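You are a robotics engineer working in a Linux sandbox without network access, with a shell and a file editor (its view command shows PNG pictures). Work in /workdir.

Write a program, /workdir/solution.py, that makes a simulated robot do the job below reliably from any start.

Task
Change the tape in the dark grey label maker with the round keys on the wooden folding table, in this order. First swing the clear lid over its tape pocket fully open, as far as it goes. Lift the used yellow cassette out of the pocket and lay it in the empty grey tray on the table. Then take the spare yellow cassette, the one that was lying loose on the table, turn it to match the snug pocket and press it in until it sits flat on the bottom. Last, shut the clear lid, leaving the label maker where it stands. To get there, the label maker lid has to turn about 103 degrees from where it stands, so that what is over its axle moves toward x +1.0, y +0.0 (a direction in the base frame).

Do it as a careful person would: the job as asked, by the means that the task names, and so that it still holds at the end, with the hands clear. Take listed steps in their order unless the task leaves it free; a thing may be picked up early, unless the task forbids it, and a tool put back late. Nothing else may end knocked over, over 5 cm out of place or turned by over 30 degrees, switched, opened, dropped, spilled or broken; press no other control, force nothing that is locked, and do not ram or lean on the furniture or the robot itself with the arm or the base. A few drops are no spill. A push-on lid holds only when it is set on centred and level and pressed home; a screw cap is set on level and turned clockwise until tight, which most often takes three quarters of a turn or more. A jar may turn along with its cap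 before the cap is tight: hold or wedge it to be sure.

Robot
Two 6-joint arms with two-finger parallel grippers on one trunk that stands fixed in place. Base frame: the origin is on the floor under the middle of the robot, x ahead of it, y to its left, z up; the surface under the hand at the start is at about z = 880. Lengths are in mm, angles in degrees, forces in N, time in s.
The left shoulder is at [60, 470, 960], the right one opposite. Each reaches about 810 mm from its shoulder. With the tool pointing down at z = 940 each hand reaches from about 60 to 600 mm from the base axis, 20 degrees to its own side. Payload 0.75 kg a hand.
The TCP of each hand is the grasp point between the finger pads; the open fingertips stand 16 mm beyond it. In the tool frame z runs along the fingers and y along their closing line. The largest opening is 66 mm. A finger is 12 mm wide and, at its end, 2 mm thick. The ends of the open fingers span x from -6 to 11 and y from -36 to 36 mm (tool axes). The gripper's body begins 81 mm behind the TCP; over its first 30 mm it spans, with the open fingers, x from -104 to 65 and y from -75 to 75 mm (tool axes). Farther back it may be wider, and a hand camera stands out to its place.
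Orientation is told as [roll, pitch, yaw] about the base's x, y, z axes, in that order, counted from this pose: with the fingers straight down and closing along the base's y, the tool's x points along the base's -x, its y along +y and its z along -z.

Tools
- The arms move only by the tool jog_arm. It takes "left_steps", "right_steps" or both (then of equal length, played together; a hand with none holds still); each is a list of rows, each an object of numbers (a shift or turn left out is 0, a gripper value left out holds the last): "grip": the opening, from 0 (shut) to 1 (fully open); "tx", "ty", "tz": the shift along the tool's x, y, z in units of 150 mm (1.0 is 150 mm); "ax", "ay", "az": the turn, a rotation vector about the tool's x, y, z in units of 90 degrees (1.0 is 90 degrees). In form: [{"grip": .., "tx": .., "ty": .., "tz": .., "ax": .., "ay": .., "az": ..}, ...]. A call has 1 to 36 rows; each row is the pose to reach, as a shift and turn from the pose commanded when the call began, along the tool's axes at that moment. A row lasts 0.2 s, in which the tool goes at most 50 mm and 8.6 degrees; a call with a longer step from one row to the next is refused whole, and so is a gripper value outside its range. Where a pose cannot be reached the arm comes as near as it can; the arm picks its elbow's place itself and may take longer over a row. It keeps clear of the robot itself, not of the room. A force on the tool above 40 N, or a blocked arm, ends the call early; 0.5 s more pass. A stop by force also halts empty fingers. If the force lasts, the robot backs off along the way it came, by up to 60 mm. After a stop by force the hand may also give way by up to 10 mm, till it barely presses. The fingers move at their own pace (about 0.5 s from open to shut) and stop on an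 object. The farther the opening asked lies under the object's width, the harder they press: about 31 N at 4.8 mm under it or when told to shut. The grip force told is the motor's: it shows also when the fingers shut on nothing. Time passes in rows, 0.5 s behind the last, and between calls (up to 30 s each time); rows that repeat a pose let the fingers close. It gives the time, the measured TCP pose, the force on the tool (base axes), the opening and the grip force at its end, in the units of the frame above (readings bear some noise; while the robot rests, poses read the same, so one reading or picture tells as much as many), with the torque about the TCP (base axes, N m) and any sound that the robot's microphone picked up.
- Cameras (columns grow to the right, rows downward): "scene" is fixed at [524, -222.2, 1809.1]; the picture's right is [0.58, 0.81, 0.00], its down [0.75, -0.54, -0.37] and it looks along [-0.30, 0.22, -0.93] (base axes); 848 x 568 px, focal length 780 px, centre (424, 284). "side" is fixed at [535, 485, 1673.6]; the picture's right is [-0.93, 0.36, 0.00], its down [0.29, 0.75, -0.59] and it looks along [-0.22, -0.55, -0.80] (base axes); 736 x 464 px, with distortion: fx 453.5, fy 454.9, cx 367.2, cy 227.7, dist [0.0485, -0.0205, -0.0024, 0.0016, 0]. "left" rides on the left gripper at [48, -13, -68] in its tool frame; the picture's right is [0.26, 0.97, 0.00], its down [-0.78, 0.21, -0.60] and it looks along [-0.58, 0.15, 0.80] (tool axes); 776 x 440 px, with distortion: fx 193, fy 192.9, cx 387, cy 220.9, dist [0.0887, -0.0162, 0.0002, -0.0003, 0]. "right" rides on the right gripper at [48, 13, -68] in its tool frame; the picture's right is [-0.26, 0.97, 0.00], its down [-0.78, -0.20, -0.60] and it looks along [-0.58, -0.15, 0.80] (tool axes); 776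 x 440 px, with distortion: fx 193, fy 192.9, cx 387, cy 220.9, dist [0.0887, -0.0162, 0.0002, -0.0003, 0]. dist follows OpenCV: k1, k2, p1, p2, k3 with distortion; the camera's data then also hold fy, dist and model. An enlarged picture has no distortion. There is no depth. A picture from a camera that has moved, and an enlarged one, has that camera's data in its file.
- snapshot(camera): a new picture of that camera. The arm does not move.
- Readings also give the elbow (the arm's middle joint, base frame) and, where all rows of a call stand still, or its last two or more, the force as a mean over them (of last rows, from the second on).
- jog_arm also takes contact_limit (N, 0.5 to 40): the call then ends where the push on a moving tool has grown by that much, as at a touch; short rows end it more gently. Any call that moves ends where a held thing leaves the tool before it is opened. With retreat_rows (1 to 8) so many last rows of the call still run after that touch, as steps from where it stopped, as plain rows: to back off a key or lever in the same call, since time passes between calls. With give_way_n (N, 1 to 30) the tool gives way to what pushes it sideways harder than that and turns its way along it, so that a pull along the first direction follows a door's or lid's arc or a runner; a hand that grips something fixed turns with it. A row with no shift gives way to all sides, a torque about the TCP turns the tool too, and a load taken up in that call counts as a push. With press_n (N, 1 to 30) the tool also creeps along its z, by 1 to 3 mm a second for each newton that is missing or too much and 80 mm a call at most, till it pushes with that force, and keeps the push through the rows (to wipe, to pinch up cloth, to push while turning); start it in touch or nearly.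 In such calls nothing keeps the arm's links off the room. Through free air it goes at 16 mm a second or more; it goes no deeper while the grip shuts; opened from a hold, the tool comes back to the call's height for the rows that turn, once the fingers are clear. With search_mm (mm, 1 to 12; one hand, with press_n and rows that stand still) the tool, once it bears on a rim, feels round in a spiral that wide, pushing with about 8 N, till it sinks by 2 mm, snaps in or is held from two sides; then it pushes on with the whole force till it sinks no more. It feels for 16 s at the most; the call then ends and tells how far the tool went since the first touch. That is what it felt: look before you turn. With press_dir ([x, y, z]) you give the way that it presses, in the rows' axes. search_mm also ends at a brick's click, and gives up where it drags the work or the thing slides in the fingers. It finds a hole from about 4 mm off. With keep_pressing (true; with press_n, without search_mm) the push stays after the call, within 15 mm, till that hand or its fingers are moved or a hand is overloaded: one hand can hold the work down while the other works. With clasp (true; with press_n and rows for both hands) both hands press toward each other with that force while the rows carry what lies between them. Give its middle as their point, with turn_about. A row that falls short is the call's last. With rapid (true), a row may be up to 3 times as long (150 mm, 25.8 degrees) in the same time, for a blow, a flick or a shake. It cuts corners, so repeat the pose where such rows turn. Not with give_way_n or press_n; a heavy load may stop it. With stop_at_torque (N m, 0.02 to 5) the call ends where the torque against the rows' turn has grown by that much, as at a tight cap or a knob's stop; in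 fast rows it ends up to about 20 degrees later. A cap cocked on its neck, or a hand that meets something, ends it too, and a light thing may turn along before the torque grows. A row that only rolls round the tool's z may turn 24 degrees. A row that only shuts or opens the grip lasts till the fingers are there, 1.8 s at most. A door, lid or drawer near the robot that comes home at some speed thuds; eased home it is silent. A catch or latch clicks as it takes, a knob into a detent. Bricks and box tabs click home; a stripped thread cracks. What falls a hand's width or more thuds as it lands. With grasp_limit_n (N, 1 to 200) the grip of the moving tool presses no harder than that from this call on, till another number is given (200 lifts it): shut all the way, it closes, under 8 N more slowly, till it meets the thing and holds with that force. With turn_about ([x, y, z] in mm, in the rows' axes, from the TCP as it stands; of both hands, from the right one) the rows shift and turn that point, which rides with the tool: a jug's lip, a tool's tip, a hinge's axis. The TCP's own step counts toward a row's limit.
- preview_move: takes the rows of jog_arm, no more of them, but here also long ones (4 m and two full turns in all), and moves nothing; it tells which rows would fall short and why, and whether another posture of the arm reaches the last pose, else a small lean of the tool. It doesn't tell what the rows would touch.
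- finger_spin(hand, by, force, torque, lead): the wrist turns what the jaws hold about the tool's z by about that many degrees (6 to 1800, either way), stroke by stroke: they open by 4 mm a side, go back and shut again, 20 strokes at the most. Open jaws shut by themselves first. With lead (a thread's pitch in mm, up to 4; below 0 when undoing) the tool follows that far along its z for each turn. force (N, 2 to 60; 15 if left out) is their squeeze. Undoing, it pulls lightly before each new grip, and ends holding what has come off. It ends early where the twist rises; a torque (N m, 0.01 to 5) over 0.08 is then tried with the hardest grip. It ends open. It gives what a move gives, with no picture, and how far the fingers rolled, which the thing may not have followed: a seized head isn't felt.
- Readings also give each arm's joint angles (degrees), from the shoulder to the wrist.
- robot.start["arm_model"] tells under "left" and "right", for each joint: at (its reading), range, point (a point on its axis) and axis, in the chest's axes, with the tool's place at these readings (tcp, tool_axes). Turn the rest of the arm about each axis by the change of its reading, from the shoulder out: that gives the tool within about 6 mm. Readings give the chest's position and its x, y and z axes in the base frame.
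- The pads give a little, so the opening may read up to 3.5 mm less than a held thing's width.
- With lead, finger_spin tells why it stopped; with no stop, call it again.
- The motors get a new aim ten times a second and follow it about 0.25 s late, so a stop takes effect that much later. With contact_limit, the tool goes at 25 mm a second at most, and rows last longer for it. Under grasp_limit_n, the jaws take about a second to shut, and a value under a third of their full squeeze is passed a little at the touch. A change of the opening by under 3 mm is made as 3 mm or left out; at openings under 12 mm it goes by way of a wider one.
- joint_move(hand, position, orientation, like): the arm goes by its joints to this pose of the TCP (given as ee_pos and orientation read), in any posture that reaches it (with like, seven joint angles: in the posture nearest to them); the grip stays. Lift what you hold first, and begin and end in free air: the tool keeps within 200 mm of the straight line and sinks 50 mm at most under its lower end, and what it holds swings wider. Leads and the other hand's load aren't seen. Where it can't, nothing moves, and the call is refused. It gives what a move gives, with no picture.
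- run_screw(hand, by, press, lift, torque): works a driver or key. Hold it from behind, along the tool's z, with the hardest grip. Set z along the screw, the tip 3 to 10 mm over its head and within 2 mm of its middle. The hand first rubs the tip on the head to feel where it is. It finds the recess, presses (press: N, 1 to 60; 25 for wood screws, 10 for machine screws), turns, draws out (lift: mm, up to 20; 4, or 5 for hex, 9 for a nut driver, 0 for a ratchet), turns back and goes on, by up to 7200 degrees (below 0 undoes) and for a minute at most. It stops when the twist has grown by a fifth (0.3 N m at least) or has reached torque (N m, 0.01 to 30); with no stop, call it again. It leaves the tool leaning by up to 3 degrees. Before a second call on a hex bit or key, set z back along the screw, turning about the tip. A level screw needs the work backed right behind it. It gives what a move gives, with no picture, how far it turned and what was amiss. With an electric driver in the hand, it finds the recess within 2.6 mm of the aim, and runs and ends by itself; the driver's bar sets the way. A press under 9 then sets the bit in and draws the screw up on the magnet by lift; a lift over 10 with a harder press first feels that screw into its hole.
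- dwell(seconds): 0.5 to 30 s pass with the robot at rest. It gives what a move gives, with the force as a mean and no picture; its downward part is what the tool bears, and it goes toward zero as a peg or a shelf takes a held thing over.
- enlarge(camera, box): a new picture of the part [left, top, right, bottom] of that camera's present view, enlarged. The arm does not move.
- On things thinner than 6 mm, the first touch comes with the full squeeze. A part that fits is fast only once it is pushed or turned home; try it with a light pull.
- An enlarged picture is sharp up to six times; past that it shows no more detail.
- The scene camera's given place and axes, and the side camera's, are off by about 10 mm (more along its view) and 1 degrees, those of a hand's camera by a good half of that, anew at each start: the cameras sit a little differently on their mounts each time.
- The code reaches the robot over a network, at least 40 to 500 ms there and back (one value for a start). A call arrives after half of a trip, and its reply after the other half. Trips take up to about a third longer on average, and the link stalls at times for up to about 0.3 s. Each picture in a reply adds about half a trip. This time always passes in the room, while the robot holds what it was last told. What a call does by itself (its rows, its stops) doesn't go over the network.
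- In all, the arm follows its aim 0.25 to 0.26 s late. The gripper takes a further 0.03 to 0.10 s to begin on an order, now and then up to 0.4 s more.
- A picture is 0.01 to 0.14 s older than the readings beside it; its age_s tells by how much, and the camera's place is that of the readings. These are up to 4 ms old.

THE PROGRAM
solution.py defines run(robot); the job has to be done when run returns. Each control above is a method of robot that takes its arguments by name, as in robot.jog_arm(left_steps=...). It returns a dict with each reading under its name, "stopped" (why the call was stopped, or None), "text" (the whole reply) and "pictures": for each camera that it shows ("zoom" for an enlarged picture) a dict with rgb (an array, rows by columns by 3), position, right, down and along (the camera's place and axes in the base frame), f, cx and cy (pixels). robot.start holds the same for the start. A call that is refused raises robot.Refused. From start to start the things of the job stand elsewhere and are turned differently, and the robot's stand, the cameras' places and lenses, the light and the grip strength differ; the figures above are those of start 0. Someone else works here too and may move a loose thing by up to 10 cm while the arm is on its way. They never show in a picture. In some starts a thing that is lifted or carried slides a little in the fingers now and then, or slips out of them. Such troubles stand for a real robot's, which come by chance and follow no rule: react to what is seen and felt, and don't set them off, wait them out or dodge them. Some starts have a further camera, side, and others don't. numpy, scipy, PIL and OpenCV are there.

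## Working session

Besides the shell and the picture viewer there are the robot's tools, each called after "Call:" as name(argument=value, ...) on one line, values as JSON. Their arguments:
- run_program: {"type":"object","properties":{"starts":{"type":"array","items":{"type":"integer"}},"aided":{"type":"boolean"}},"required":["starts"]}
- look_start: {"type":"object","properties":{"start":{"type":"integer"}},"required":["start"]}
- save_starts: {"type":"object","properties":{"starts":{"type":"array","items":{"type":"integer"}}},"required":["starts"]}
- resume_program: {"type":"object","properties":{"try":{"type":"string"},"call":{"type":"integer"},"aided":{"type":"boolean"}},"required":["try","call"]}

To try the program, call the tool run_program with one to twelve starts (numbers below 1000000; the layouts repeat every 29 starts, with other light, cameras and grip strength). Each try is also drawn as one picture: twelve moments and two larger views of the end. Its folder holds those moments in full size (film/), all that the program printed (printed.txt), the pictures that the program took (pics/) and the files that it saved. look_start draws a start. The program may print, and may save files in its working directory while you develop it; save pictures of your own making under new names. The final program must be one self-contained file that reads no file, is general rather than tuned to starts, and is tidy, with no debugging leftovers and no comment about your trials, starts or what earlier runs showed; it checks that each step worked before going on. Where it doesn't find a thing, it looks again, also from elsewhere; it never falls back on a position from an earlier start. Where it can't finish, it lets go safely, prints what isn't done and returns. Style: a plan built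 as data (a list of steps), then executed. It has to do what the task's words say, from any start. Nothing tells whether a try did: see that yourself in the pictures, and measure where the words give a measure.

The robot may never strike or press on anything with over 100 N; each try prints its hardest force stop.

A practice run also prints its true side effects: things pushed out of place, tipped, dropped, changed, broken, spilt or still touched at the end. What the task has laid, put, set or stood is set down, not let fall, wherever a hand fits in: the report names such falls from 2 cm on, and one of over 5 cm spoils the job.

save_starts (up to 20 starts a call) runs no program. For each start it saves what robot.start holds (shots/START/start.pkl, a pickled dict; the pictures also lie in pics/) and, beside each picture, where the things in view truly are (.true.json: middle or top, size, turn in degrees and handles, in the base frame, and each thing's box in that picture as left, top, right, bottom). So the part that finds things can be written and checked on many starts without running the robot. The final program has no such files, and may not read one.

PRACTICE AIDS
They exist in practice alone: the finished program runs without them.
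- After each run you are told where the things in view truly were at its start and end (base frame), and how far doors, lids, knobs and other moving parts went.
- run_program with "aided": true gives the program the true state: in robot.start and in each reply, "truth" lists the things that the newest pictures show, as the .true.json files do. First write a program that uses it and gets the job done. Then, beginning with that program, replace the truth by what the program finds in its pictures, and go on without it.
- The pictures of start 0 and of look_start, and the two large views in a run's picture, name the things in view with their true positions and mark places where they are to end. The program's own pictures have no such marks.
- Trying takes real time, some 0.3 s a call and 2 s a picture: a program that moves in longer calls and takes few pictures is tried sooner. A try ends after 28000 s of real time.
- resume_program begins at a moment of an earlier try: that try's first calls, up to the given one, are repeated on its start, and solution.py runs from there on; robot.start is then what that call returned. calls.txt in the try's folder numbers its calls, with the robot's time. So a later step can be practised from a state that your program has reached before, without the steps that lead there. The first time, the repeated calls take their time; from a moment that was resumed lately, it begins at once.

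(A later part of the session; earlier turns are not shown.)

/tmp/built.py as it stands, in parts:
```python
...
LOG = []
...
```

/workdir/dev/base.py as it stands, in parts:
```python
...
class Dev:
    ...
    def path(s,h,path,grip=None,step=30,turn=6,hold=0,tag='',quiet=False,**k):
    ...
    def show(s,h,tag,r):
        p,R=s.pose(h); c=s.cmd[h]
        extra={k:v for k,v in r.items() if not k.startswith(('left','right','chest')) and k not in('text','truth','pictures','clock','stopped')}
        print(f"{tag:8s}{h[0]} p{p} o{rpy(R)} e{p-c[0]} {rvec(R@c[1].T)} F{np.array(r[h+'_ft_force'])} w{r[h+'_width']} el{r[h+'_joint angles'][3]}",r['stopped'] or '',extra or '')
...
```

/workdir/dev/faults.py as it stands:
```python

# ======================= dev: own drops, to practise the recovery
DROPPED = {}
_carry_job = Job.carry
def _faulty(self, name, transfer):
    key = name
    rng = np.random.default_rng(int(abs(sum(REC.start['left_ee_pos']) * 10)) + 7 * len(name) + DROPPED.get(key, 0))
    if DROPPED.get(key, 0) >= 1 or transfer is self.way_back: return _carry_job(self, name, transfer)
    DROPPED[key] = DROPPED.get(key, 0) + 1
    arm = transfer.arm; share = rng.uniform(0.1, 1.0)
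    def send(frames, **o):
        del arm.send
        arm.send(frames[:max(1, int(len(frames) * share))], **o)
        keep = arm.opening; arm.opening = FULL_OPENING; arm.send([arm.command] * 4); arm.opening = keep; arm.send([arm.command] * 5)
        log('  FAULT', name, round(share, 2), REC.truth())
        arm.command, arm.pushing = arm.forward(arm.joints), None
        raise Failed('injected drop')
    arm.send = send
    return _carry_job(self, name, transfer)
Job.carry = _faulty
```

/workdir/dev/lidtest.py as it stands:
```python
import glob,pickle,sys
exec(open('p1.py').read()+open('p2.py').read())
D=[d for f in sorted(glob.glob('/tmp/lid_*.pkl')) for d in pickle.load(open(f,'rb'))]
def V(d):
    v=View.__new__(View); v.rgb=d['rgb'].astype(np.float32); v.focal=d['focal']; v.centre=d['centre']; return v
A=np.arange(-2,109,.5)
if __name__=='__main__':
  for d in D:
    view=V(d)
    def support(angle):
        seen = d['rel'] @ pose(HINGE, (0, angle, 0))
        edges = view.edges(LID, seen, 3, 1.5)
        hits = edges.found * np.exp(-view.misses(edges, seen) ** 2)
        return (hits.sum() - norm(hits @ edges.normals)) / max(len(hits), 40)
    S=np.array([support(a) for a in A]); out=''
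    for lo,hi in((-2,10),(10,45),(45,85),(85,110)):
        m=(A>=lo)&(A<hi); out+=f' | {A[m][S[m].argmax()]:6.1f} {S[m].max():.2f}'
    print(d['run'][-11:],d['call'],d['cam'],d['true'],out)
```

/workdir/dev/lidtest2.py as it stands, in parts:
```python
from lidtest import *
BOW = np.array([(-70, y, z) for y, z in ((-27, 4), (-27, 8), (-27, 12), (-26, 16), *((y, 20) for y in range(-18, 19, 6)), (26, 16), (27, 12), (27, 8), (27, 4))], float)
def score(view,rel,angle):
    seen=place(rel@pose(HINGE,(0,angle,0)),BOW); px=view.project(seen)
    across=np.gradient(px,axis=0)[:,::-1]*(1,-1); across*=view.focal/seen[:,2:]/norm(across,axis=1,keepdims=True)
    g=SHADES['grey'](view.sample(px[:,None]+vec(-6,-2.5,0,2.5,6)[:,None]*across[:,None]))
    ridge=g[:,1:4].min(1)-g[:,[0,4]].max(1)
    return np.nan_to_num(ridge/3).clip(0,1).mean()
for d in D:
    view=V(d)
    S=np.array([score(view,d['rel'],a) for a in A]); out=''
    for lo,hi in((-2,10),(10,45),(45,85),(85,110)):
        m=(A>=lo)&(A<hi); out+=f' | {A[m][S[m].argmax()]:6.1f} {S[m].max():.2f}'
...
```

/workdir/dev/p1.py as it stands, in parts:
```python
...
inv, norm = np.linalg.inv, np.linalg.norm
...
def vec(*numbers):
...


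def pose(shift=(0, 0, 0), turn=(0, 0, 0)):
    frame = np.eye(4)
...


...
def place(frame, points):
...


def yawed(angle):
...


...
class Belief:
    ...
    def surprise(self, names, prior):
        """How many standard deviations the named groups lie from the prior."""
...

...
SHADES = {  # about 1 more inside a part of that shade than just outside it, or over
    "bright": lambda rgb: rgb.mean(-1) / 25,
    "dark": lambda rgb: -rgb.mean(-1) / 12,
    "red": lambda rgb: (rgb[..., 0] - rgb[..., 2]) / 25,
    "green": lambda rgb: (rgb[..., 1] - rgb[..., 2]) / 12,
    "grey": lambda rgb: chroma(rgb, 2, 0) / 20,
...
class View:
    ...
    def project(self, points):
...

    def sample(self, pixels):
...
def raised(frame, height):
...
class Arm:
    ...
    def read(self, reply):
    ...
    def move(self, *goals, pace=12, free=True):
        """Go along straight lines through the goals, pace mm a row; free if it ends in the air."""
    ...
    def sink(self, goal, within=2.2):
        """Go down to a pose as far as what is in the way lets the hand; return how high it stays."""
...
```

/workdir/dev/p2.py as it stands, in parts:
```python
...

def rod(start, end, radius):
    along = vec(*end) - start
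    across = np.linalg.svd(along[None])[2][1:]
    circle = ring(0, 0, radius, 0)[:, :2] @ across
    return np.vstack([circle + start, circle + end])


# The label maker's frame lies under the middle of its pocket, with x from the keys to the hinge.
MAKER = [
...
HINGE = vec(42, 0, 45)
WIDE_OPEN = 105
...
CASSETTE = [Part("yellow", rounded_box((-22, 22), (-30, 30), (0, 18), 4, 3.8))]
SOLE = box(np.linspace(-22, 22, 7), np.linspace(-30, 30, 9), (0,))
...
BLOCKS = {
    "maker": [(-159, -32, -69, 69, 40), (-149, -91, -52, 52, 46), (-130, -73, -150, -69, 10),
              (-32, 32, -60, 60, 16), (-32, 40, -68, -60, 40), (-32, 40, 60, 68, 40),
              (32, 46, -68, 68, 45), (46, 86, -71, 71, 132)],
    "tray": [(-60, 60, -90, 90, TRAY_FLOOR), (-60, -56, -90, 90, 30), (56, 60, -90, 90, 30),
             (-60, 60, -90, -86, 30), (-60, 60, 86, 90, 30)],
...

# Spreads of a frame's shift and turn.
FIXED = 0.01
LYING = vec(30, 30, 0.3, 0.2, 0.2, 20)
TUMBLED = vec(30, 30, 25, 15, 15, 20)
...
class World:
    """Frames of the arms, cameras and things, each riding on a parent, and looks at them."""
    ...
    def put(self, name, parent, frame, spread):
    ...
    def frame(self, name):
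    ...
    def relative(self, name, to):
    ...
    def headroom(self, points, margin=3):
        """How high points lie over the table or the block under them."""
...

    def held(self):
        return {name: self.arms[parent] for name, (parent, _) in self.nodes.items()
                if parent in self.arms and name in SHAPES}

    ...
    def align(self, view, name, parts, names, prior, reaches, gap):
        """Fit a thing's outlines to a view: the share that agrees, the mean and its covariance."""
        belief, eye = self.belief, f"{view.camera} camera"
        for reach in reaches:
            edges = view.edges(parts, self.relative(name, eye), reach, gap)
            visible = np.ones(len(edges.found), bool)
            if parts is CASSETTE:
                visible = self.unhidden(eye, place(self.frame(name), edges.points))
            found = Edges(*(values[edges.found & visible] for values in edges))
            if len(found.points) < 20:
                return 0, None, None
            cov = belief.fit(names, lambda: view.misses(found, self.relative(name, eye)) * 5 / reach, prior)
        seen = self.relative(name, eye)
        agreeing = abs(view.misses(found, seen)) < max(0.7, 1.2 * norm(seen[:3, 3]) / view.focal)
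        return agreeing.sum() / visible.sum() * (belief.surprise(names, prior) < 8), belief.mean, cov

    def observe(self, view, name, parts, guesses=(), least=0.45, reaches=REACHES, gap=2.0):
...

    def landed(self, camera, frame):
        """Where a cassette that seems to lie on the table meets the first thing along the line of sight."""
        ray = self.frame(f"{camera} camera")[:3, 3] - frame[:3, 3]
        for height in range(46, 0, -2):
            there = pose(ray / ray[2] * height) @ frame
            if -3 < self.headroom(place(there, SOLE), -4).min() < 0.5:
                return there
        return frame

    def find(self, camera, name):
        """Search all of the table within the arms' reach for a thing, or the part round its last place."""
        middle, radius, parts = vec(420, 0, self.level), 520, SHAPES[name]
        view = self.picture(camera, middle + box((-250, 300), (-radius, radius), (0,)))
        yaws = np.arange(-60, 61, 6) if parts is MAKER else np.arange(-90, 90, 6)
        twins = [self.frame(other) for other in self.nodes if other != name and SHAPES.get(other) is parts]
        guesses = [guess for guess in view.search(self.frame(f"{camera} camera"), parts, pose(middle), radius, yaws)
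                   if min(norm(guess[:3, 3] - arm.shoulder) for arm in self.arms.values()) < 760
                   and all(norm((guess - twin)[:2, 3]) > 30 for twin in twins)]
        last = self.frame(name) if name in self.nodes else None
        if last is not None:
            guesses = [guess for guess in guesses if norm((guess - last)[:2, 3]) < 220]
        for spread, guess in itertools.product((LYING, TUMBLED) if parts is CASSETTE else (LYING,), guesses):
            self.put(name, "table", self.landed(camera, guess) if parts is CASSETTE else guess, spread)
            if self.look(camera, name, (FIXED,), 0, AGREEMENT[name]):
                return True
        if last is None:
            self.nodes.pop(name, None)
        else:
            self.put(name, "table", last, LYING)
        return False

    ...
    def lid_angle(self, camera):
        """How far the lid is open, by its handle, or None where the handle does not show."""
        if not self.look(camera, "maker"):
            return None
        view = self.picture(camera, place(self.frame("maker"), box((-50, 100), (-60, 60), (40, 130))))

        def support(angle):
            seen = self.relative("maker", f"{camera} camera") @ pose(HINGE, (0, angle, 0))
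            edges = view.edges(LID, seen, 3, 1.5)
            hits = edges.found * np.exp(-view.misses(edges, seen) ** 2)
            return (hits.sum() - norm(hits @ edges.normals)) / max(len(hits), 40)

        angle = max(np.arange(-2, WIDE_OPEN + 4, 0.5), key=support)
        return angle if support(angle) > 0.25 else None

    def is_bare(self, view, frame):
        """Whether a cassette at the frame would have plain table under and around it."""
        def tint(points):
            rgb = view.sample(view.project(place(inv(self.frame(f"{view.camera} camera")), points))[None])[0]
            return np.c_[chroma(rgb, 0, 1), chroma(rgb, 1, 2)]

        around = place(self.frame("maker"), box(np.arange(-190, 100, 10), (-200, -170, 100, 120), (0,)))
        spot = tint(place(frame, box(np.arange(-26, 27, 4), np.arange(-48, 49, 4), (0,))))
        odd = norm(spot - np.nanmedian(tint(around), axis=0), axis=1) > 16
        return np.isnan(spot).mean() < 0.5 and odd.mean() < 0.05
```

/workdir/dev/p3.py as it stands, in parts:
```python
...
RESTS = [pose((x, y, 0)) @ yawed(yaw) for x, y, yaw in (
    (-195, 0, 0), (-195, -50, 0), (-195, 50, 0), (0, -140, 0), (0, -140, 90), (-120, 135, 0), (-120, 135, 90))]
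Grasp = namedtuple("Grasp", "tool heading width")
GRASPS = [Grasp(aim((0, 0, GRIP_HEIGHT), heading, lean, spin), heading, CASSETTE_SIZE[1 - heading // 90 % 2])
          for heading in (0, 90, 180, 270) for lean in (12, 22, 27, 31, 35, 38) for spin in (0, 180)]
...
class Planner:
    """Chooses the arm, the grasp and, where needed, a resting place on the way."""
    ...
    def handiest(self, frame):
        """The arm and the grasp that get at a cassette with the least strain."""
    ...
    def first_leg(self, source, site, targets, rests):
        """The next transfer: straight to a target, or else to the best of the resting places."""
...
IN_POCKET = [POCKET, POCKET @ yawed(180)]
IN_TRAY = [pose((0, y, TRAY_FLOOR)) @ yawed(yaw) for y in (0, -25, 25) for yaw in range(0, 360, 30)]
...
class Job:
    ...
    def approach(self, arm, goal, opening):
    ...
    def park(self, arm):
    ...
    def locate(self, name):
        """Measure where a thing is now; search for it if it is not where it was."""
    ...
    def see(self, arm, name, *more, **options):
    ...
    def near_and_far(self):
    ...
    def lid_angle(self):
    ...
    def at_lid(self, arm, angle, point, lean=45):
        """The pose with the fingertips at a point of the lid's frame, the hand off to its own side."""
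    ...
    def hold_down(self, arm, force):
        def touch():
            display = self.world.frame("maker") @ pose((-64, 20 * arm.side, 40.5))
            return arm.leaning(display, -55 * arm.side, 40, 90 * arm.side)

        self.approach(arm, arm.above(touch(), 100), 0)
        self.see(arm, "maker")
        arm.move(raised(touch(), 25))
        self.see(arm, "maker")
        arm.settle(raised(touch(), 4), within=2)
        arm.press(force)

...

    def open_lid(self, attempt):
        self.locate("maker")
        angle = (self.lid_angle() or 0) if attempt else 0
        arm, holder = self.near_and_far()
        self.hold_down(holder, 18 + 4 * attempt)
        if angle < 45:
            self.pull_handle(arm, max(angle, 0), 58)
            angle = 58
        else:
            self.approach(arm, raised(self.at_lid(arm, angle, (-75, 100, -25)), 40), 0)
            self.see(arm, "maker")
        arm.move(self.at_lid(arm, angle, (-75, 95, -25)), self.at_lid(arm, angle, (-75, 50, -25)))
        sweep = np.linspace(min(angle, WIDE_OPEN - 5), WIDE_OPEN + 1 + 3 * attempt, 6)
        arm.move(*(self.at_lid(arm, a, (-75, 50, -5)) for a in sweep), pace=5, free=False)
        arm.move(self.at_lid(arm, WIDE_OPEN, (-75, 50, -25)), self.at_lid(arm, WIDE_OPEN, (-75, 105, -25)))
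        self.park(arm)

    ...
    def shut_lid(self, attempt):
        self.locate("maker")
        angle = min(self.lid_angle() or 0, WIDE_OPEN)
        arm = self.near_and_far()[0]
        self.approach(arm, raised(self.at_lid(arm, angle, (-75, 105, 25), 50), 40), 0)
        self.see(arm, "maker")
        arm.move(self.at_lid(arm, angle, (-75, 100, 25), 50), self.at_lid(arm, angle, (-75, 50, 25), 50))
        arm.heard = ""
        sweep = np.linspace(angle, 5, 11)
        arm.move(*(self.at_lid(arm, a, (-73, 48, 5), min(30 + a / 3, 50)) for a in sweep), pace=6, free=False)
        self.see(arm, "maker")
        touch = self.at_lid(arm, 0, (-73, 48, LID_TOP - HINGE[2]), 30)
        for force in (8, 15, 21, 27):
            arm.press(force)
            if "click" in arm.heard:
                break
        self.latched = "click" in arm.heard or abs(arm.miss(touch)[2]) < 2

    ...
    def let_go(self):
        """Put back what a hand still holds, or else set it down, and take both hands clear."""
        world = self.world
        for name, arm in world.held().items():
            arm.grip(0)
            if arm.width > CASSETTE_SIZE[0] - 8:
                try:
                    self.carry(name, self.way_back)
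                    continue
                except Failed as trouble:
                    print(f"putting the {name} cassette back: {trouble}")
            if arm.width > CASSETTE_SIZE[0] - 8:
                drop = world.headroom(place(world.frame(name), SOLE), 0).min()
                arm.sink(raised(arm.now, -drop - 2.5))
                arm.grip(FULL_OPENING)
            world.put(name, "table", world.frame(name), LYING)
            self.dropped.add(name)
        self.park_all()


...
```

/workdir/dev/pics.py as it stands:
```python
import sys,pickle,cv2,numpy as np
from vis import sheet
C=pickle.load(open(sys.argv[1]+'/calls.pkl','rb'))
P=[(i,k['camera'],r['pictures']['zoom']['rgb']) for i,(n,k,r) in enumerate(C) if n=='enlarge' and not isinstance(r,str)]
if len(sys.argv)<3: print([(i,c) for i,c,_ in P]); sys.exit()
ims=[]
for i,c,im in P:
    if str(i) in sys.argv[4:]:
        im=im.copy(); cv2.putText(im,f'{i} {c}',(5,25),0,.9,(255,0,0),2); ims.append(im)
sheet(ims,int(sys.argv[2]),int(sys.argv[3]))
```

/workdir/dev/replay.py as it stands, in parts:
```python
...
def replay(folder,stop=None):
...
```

View /tmp/a.png

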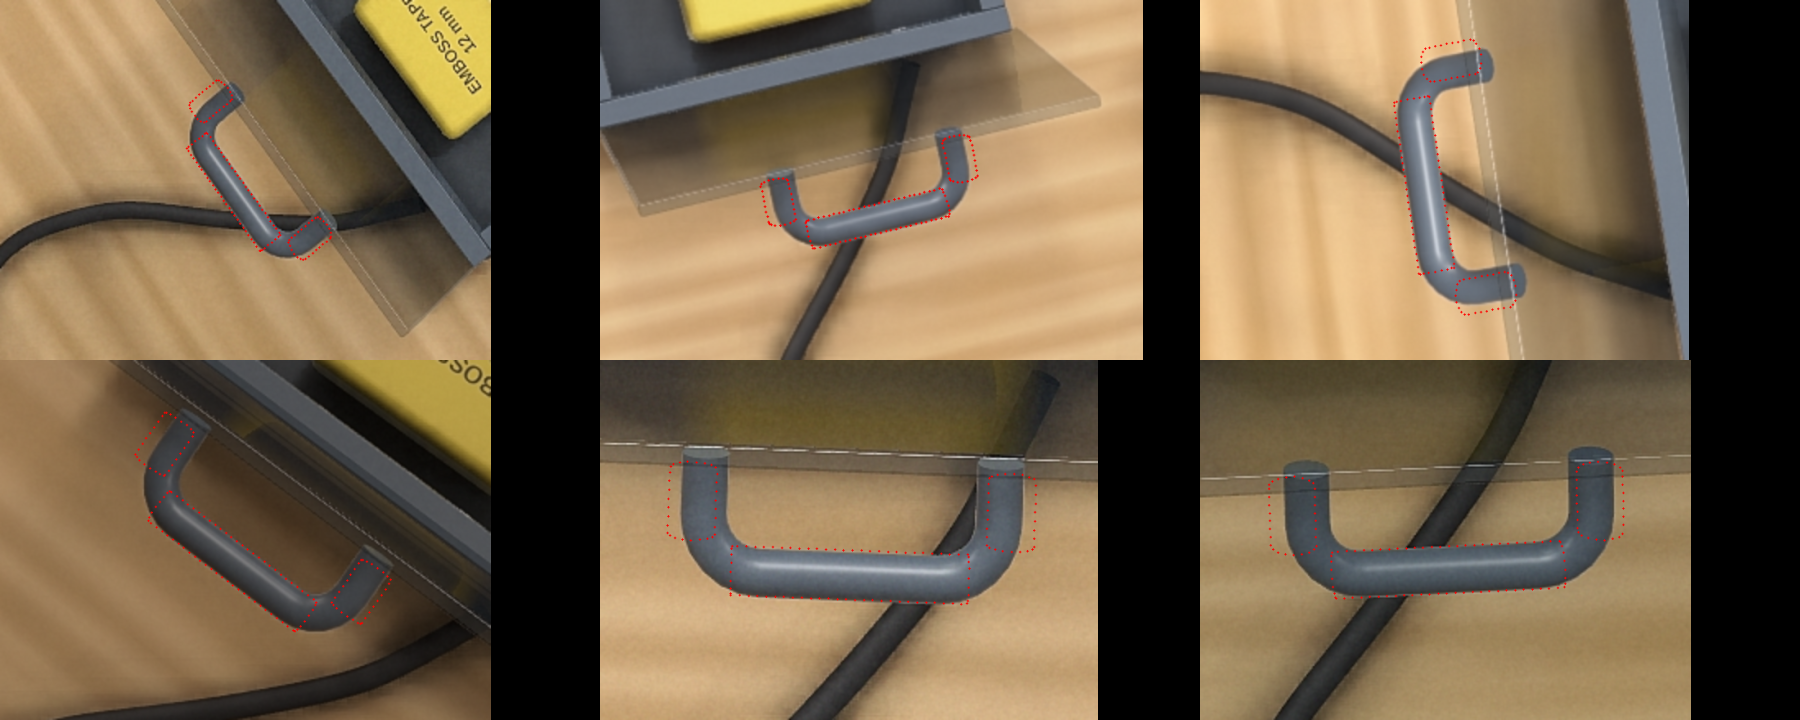

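```bash
cd /workdir/dev && sed -i 's/^BOW = .*/BOW = np.array([(-70, y, z) for y, z in zip((-25, -25, -25, -22.7, -16, -8, 0, 8, 16, 22.7, 25, 25, 25), (3, 7, 12, 17.7, 20, 20, 20, 20, 20, 17.7, 12, 7, 3))])/; s/vec(-6,-2.5,0,2.5,6)/vec(-6,-2,0,2,6)/' lidtest2.py && python lidtest2.py | awk '{print $1,$3,$4,"|",$6,$7,"|",$9,$10,"|",$12,$13,"|",$15,$16,$18}' | sort -k3,3 | column -t
```

```text
bash: column: command not found
```

```bash
cd /workdir/dev && python lidtest2.py | awk '{print $3,$4,"|",$6,$7,"|",$9,$10,"|",$12,$13,"|",$15,$16,$18}' | sort -k2,2
```

```text
scene -0.0 | -0.5 0.06 | 10.0 0.04 | 69.0 0.14 | 108.5 0.17 108.3
scene -0.0 | -1.5 0.00 | 42.5 0.01 | 68.0 0.07 | 108.5 0.04 67.6
scene -0.0 | -1.5 0.02 | 37.5 0.01 | 72.0 0.11 | 108.0 0.07 72.5
scene -0.0 | -2.0 0.01 | 26.5 0.04 | 77.5 0.12 | 88.5 0.02 77.4
scene -0.0 | -2.0 0.02 | 23.0 0.04 | 73.5 0.14 | 98.5 0.01 73.6
scene -0.0 | -2.0 0.04 | 38.5 0.02 | 71.5 0.08 | 108.5 0.02 71.5
scene -0.0 | -2.0 0.31 | 32.0 0.03 | 52.0 0.09 | 103.0 0.07 -0.5
scene -0.0 | 0.5 0.31 | 30.0 0.02 | 77.0 0.07 | 105.0 0.08 0.3
scene -0.0 | 0.5 0.31 | 31.5 0.03 | 82.5 0.06 | 106.0 0.12 0.7
scene -0.0 | 1.5 0.25 | 29.0 0.02 | 60.5 0.10 | 96.5 0.16 1.3
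scene -0.0 | 3.5 0.07 | 10.0 0.03 | 63.5 0.13 | 100.5 0.13 64.0
scene -0.0 | 4.0 0.03 | 43.0 0.00 | 75.5 0.13 | 87.0 0.02 75.9
scene -0.0 | 4.5 0.03 | 40.0 0.03 | 71.5 0.12 | 103.0 0.12 71.2
side -0.0 | -0.5 0.01 | 29.5 0.02 | 72.0 0.04 | 99.5 0.03 71.9
side -0.0 | -0.5 0.24 | 33.0 0.03 | 53.5 0.03 | 102.0 0.04 -0.5
side -0.0 | -2.0 0.00 | 24.5 0.02 | 66.0 0.03 | 106.5 0.03 65.9
side -0.0 | -2.0 0.00 | 27.5 0.03 | 69.0 0.04 | 108.0 0.05 108.0
side -0.0 | 4.0 0.00 | 18.5 0.27 | 60.0 0.04 | 87.5 0.04 18.6
side -0.0 | 6.5 0.01 | 26.0 0.03 | 58.0 0.04 | 94.5 0.02 58.0
side -0.0 | 7.5 0.04 | 33.5 0.04 | 82.5 0.06 | 94.5 0.06 82.3
side -0.0 | 9.5 0.02 | 16.0 0.05 | 56.0 0.03 | 87.5 0.05 87.4
side -0.0 | 9.5 0.09 | 29.5 0.09 | 61.0 0.02 | 101.5 0.03 28.2
scene 105.0 | -0.5 0.00 | 36.0 0.04 | 79.5 0.03 | 104.5 0.89 104.8
scene 105.0 | -2.0 0.00 | 14.0 0.24 | 72.0 0.13 | 104.5 0.82 104.8
scene 105.0 | -2.0 0.00 | 15.5 0.02 | 80.5 0.09 | 105.0 0.88 104.5
scene 105.0 | -2.0 0.00 | 16.5 0.03 | 72.0 0.11 | 104.5 1.00 104.5
scene 105.0 | -2.0 0.00 | 16.5 0.15 | 71.5 0.12 | 104.0 0.89 104.5
scene 105.0 | -2.0 0.00 | 17.5 0.16 | 74.0 0.10 | 105.0 0.90 105.0
scene 105.0 | -2.0 0.00 | 18.0 0.13 | 73.5 0.10 | 104.5 0.89 104.6
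scene 105.0 | -2.0 0.00 | 20.5 0.04 | 75.5 0.15 | 104.5 0.88 104.3
scene 105.0 | -2.0 0.00 | 21.5 0.03 | 76.5 0.13 | 104.5 0.89 104.6
scene 105.0 | -2.0 0.00 | 22.0 0.11 | 78.5 0.13 | 104.5 1.00 104.8
scene 105.0 | -2.0 0.00 | 23.5 0.13 | 78.5 0.14 | 104.0 1.00 104.6
scene 105.0 | -2.0 0.00 | 31.5 0.02 | 75.0 0.03 | 105.5 0.95 104.8
scene 105.0 | -2.0 0.00 | 39.0 0.05 | 58.5 0.08 | 103.5 0.94 104.4
scene 105.0 | -2.0 0.04 | 17.0 0.02 | 77.0 0.06 | 104.5 0.94 105.1
scene 105.0 | 1.5 0.00 | 31.0 0.02 | 61.0 0.08 | 104.0 0.80 104.0
scene 105.0 | 1.5 0.01 | 35.5 0.03 | 75.5 0.02 | 105.5 0.90 104.9
scene 105.0 | 1.5 0.02 | 28.0 0.02 | 61.5 0.08 | 104.0 0.81 104.2
scene 105.0 | 2.0 0.10 | 22.0 0.03 | 62.5 0.05 | 103.5 0.94 104.7
scene 105.0 | 2.5 0.06 | 22.5 0.03 | 61.5 0.07 | 105.5 0.95 104.8
scene 105.0 | 2.5 0.06 | 42.5 0.04 | 61.5 0.06 | 104.5 0.94 104.7
scene 105.0 | 2.5 0.07 | 42.5 0.04 | 61.5 0.05 | 105.0 0.95 104.8
scene 105.0 | 2.5 0.09 | 42.5 0.03 | 62.5 0.05 | 105.0 0.94 104.7
scene 105.0 | 4.0 0.07 | 38.5 0.03 | 64.0 0.09 | 105.0 0.83 104.6
scene 105.0 | 5.0 0.00 | 38.0 0.05 | 64.0 0.12 | 103.5 0.73 104.2
scene 105.0 | 5.5 0.00 | 35.5 0.04 | 59.0 0.03 | 103.5 0.94 104.7
scene 105.0 | 5.5 0.06 | 33.0 0.04 | 64.5 0.10 | 104.0 0.76 104.5
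scene 105.0 | 7.5 0.00 | 14.0 0.19 | 72.0 0.12 | 105.0 0.82 104.8
scene 105.0 | 8.5 0.02 | 11.0 0.02 | 84.5 0.06 | 104.5 0.94 104.9
scene 105.0 | 9.0 0.00 | 17.0 0.07 | 73.5 0.21 | 104.0 1.00 104.4
scene 105.0 | 9.0 0.01 | 38.0 0.01 | 57.0 0.03 | 104.5 0.88 104.7
scene 105.0 | 9.5 0.02 | 14.5 0.02 | 68.5 0.04 | 104.5 0.77 104.6
scene 105.0 | 9.5 0.04 | 10.0 0.06 | 67.5 0.11 | 105.0 0.89 104.7
scene 105.0 | 9.5 0.05 | 12.0 0.16 | 68.5 0.03 | 105.0 0.77 104.6
scene 105.0 | 9.5 0.08 | 10.0 0.09 | 67.5 0.11 | 105.0 0.89 104.7
scene 105.0 | 9.5 0.08 | 24.5 0.04 | 69.0 0.14 | 106.0 0.83 105.2
scene 105.0 | 9.5 0.23 | 10.0 0.06 | 69.0 0.17 | 106.0 0.86 105.3
```

```bash
cd /workdir/dev && python - <<'EOF'
def sub(f,a,b):
    s=open(f).read(); assert s.count(a)==1,(f,a,s.count(a)); open(f,'w').write(s.replace(a,b))
s=open('p2.py').read()
i=s.index('def rod('); j=s.index("# The label maker's frame")
s=s[:i]+s[j:]
i=s.index('LID = ['); j=s.index('CASSETTE_SIZE')
s=s[:i]+'''BOW = np.c_[np.full(13, -70), (-25, -25, -25, -22.7, -16, -8, 0, 8, 16, 22.7, 25, 25, 25),
            (3, 7, 12, 17.7, 20, 20, 20, 20, 20, 17.7, 12, 7, 3)]  # the handle's middle line
'''+s[j:]
i=s.index('        def support(angle):'); j=s.index('    def is_bare(')
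s=s[:i]+'''        def support(angle):
            bow = place(self.relative("maker", f"{camera} camera") @ pose(HINGE, (0, angle, 0)), BOW)
            pixels = view.project(bow)
            across = np.gradient(pixels, axis=0)[:, ::-1] * (1, -1)
            across *= view.focal / bow[:, 2:] / norm(across, axis=1, keepdims=True)
            grey = SHADES["grey"](view.sample(pixels[:, None] + vec(-6, -2, 0, 2, 6)[:, None] * across[:, None]))
            return np.nan_to_num((grey[:, 1:4].min(1) - grey[:, [0, 4]].max(1)) / 3).clip(0, 1).mean()

        angles = np.arange(-2, WIDE_OPEN + 5, 0.5)
        scores = np.array([support(angle) for angle in angles])
        weights = (scores - 0.8 * scores.max()).clip(0) * (abs(angles - angles[scores.argmax()]) < 6)
        return weights @ angles / weights.sum() if scores.max() > 0.42 else None

'''+s[j:]
s=s.replace('"""How far the lid is open, by its handle, or None where the handle does not show."""','"""How far the lid is open, by its handle, or None where that does not stand out."""')
open('p2.py','w').write(s)
sub('p3.py','''    def open_lid(self, attempt):
        self.locate("maker")
        angle = (self.lid_angle() or 0) if attempt else 0
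        arm, holder = self.near_and_far()
''','''    def lower_lid(self, arm):
        """Swing the lid down from wherever it stands, with the fingertips behind it."""
        beside, behind = (self.at_lid(arm, WIDE_OPEN, (-75, y, 25), 50) for y in (100, 50))
        self.approach(arm, raised(beside, 40), 0)
        self.see(arm, "maker")
        arm.move(beside, behind)
        sweep = np.linspace(WIDE_OPEN, 5, 11)
        arm.move(*(self.at_lid(arm, a, (-73, 48, 5), min(30 + a / 3, 50)) for a in sweep), pace=6, free=False)

    def open_lid(self, attempt):
        self.locate("maker")
        angle = self.lid_angle() if attempt else 0
        arm, holder = self.near_and_far()
        if angle is None:
            self.lower_lid(arm)
            self.park(arm)
            angle = 0
''')
s=open('p3.py').read()
i=s.index('        angle = min(self.lid_angle() or 0, WIDE_OPEN)'); j=s.index('        self.see(arm, "maker")\n        touch = self.at_lid(arm, 0')
s=s[:i]+'''        arm = self.near_and_far()[0]
        arm.heard = ""
        self.lower_lid(arm)
'''+s[j:]
open('p3.py','w').write(s)
EOF
cat tplan.py
```

```text
from replay import *
import json,glob,time
for n in range(20):
    st=pickle.load(open(f'../shots/{n}/start.pkl','rb')); T={}
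    for f in glob.glob(f'../shots/{n}/pics/*.true.json'):
        for t in json.load(open(f))['things']: T[t['name']]=t
    class R: start=st
    w=World(R); P=Planner(w)
    for k,tn in(('maker','label maker tape bay'),('spare','spare tape cassette'),('tray','odds and ends tray')):
        t=T[tn]; w.put(k,'table',pose((*(t.get('top') or t['centre'])[:2],880))@yawed(t['yaw']+90),LYING)
    LOG.clear(); t0=time.time()
    for src,site,tg in((w.frame('maker')@POCKET,'tray',IN_TRAY),(w.frame('spare'),'maker',IN_POCKET)):
        for i in range(3):
            try: t=P.first_leg(src,site,tg,lambda:RESTS)
            except Exception as e: log('FAIL',e); break
            src=w.frame(t.site)@t.target
            if any(t.target is x for x in tg): break
    print(n,w.frame('maker')[:2,3],f'{time.time()-t0:.0f}s',' |'.join(l.replace('  plan','').replace('cost ','c').replace('head ','h').replace('lean ','l').replace('spin ','s') for l in LOG).replace('  ',' '))
```

```bash
cd /workdir/dev && grep -n "lower_lid\|BOW" p*.py && cat > tgrid.py <<'EOF'
# can the planner fetch a cassette from places round the maker?  usage: tgrid.py layout goal
from replay import *
import json,glob,time
n=int(sys.argv[1]); goal=sys.argv[2]
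st=pickle.load(open(f'../shots/{n}/start.pkl','rb')); T={}
for f in glob.glob(f'../shots/{n}/pics/*.true.json'):
    for t in json.load(open(f))['things']: T[t['name']]=t
class R: start=st
w=World(R); P=Planner(w)
for k,tn in(('maker','label maker tape bay'),('spare','spare tape cassette'),('tray','odds and ends tray')):
    t=T[tn]; w.put(k,'table',pose((*(t.get('top') or t['centre'])[:2],880))@yawed(t['yaw']+90),LYING)
M=w.frame('maker'); site,tg=('maker',IN_POCKET) if goal=='spare' else ('tray',IN_TRAY)
xs=eval(sys.argv[3]); ys=eval(sys.argv[4]); t0=time.time()
print('layout',n,M[:2,3],'yaws 0,45,90,135: legs, - no pick, x no way on');print('     ',*[f'{y:4d}' for y in ys])
for x in xs:
    row=[]
    for y in ys:
        c=''
        for yaw in (0,45,90,135):
            src=M@pose((x,y,0))@yawed(yaw)
            if w.headroom(place(src,SOLE),1).min()<-1: c+='.'; continue
            for i in range(4):
                try: t=P.first_leg(src,site,tg,lambda:RESTS)
                except Failed:
                    try: P.handiest(src); c+='x'
                    except Failed: c+='-'
                    break
                src=w.frame(t.site)@t.target
                if any(t.target is q for q in tg): c+=str(i+1); break
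            else: c+='L'
        row.append(c)
    print(f'{x:5d}',*row,flush=True)
print(f'{time.time()-t0:.0f}s')
EOF
(python tgrid.py 0 spare "(40,-20,-80,-140,-200)" "(105,130,170,240,320)" > /tmp/g0.txt &  python tgrid.py 16 spare "(40,-20,-80,-140,-200,-250)" "(105,130,170,240,320)" > /tmp/g1.txt; wait); cat /tmp/g0.txt /tmp/g1.txt
```

```text
p2.py:23:BOW = np.c_[np.full(13, -70), (-25, -25, -25, -22.7, -16, -8, 0, 8, 16, 22.7, 25, 25, 25),
p2.py:237:            bow = place(self.relative("maker", f"{camera} camera") @ pose(HINGE, (0, angle, 0)), BOW)
p3.py:243:    def lower_lid(self, arm):
p3.py:257:            self.lower_lid(arm)
p3.py:280:        self.lower_lid(arm)
layout 0 [460. 100.] yaws 0,45,90,135: legs, - no pick, x no way on
       105  130  170  240  320
layout 16 [510.   0.] yaws 0,45,90,135: legs, - no pick, x no way on
       105  130  170  240  320
   40 2.2. 2222 2222 2221 1221
  -20 2.1. 1211 1111 1111 1111
  -80 2.1. 1111 1111 1111 1111
 -140 2.1. 1111 1111 1111 1111
 -200 1111 1111 1111 1111 1111
 -250 1111 1111 1111 1111 1111
297sTraceback (most recent call last):
  File "/tmp/built.py", line 1311, in g
    try: r = f(self, *a, **k)
             ~^^^^^^^^^^^^^^^
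  File "/tmp/built.py", line 901, in first_leg
    raise Failed("no hand can take the cassette there")
replay.Failed: no hand can take the cassette there

During handling of the above exception, another exception occurred:

Traceback (most recent call last):
  File "/workdir/dev/tgrid.py", line 23, in <module>
    try: t=P.first_leg(src,site,tg,lambda:RESTS)
           ~~~~~~~~~~~^^^^^^^^^^^^^^^^^^^^^^^^^^
  File "/tmp/built.py", line 1313, in g
    log(len(REC.calls) - 1, '!!', name, repr(e)); raise
            ^^^
NameError: name 'REC' is not defined
```

```bash
cd /workdir/dev && sed -i 's/^class R: start=st/class R: start=st; calls=[]\nimport replay; replay.REC=R/' tgrid.py && (python tgrid.py 0 spare "(40,-20,-80)" "(105,130,170,240)" > /tmp/g0.txt &  python tgrid.py 0 spare "(-140,-200)" "(105,130,170,240,300)" > /tmp/g1.txt; wait); cat /tmp/g0.txt /tmp/g1.txt; grep -n "obs scene spare" ../runs/016_start58/log.txt | tail -3; python pics.py ../runs/016_start58 2 800 $(python pics.py ../runs/016_start58 | tr -d "(),'[]" | awk '{print $(NF-1), $(NF-3)}')
```

```text
layout 0 [460. 100.] yaws 0,45,90,135: legs, - no pick, x no way on
       105  130  170  240
   40 x.2. 2222 2222 2221
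  -20 2.1. 1111 1111 1111
  -80 2.1. 1111 1111 1111
37s
layout 0 [460. 100.] yaws 0,45,90,135: legs, - no pick, x no way on
       105  130  170  240  300
 -140 2.1. 1111 1111 1111 1111
 -200 1111 1111 1111 1111 1111
9s
145:147   obs scene spare OK 0.82 [444.4 222.2 866.7] -6.7 t9.3 
147:149   obs scene spare OK 0.82 [444.3 222.2 866.6] -6.6 t9.3 
150:152   obs scene spare OK 0.82 [444.3 222.3 866.5] -6.6 t9.3 
```

View /tmp/a.png

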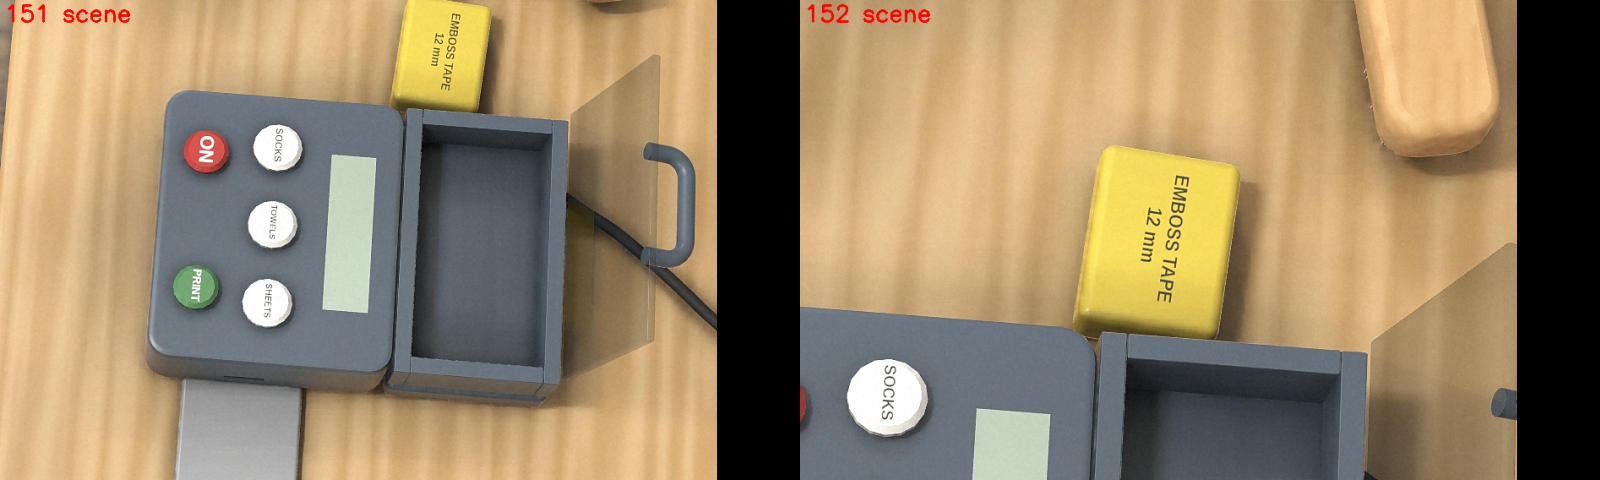

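```bash
cd /workdir/dev && python - <<'EOF'
def sub(f,a,b):
    s=open(f).read(); assert s.count(a)==1,(f,a,s.count(a)); open(f,'w').write(s.replace(a,b))
s=open('p2.py').read()
i=s.index('    def landed('); j=s.index('    def find(')
s=s[:i]+'''    def landings(self, camera, frame):
        """Where along the line of sight a cassette that seems to lie on the table can rest."""
        ray = self.frame(f"{camera} camera")[:3, 3] - frame[:3, 3]
        frames = [pose(ray / ray[2] * height) @ frame for height in sorted({0, *FLOORS})]
        return [there for there in frames if abs(self.clearance(there)) < 0.5] or [frame]

'''+s[j:]
open('p2.py','w').write(s)
sub('p2.py','''        for spread, guess in itertools.product((LYING, TUMBLED) if parts is CASSETTE else (LYING,), guesses):
            self.put(name, "table", self.landed(camera, guess) if parts is CASSETTE else guess, spread)
''','''        if parts is CASSETTE:
            guesses = [there for guess in guesses[:3] for there in self.landings(camera, guess)]
        for spread, guess in itertools.product((LYING, TUMBLED) if parts is CASSETTE else (LYING,), guesses):
            self.put(name, "table", guess, spread)
''')
sub('p2.py','''    def held(self):''','''    def clearance(self, frame):
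        """How high a cassette at the frame hangs over what is under it."""
        return self.headroom(place(frame, SOLE), -4).min()

    def held(self):''')
sub('p2.py','''        return agreeing.sum() / visible.sum() * (belief.surprise(names, prior) < 8), belief.mean, cov
''','''        sunk = parts is CASSETTE and self.clearance(self.frame(name)) < -5
        return agreeing.sum() / visible.sum() * (belief.surprise(names, prior) < 8 and not sunk), belief.mean, cov
''')
sub('p2.py','''
# Spreads of a frame''','''FLOORS = [block[4] for blocks in BLOCKS.values() for block in blocks]

# Spreads of a frame''')
sub('p2.py','sorted({0, *FLOORS})','FLOORS')
sub('p2.py','FLOORS = [block[4] for blocks in BLOCKS.values() for block in blocks]','FLOORS = sorted({0, *(block[4] for blocks in BLOCKS.values() for block in blocks)})')
sub('p3.py','''                drop = world.headroom(place(world.frame(name), SOLE), 0).min()
                arm.sink(raised(arm.now, -drop - 2.5))
''','''                arm.sink(raised(arm.now, -world.clearance(world.frame(name)) - 2.5), within=4.5)
''')
EOF
python - <<'EOF'
import pickle,glob,json,sys
sys.path.insert(0,'/workdir/dev')
import os; os.chdir('/workdir/dev')
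from replay import *
import replay as rp
C=pickle.load(open('../runs/016_start58/calls.pkl','rb'))
replay('../runs/016_start58',133); print('\n'.join(l[:150] for l in LOG[-10:]))
EOF
```

```text
70 move l [-0.9  1.9 38.7] e[-0.2  1.7 -0.8] w65.7 F[ 12. -15.  -2.]  
71 move l [-0.4 -1.3 41. ] e[ 0.3 -1.6  1.5] w65.7 F[-5.  5. -6.]  
72 move l [-0.1 -1.7 41.3] e[ 0.6 -1.9  1.8] w65.7 F[ 7. -9.  2.]  
73 move l [-0.2  2.6 39.4] e[ 0.6  2.3 -0.1] w65.7 F[-2.  3.  4.]  
74 move l [-0.9 -0.2 21.7] e[-0.2 -0.4 -1.8] w65.7 F[ 2. -4.  6.]  
75 grip l [-1.  -0.1 20.5]  w58.9 F[-6.  7.  2.]  | lid 105 bay [462,99,896] -91 t0 U[461,98,905] -91 t0 S[398,282,889] -17 t0
76 move l [-0.6 -1.1 56.4] e[ 0.2 -1.4  0.9] w58.9 F[  0.   2. -10.]  | lid 105 bay [462,99,896] -91 t0 U[462,97,941] -90 t1 S[398,282,889] -17 t0
77   obs left used OK 0.49 [461.  104.1 932.3] 0.3 t0.7 hold [-0.5  0.1 -2. ] [ 0.3 -0.3 -0.3]
78 move l [ -94.9 -187.6   49.4] e[40.3 77.9 -0. ] w58.9 F[-11.  23.  -4.]  | lid 105 bay [462,99,896] -91 t0 U[364,-89,930] -138 t4 S[398,282,889] -1
replay ends 79 enlarge
```

```bash
cd /workdir/dev; cat p1.py p2.py p3.py harness.py faults.py > ../solution.py; python -c "import ast;ast.parse(open('../solution.py').read())"; python -m pyflakes ../solution.py 2>&1 | head -5
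```

```text
python3.13: No module named pyflakes
```

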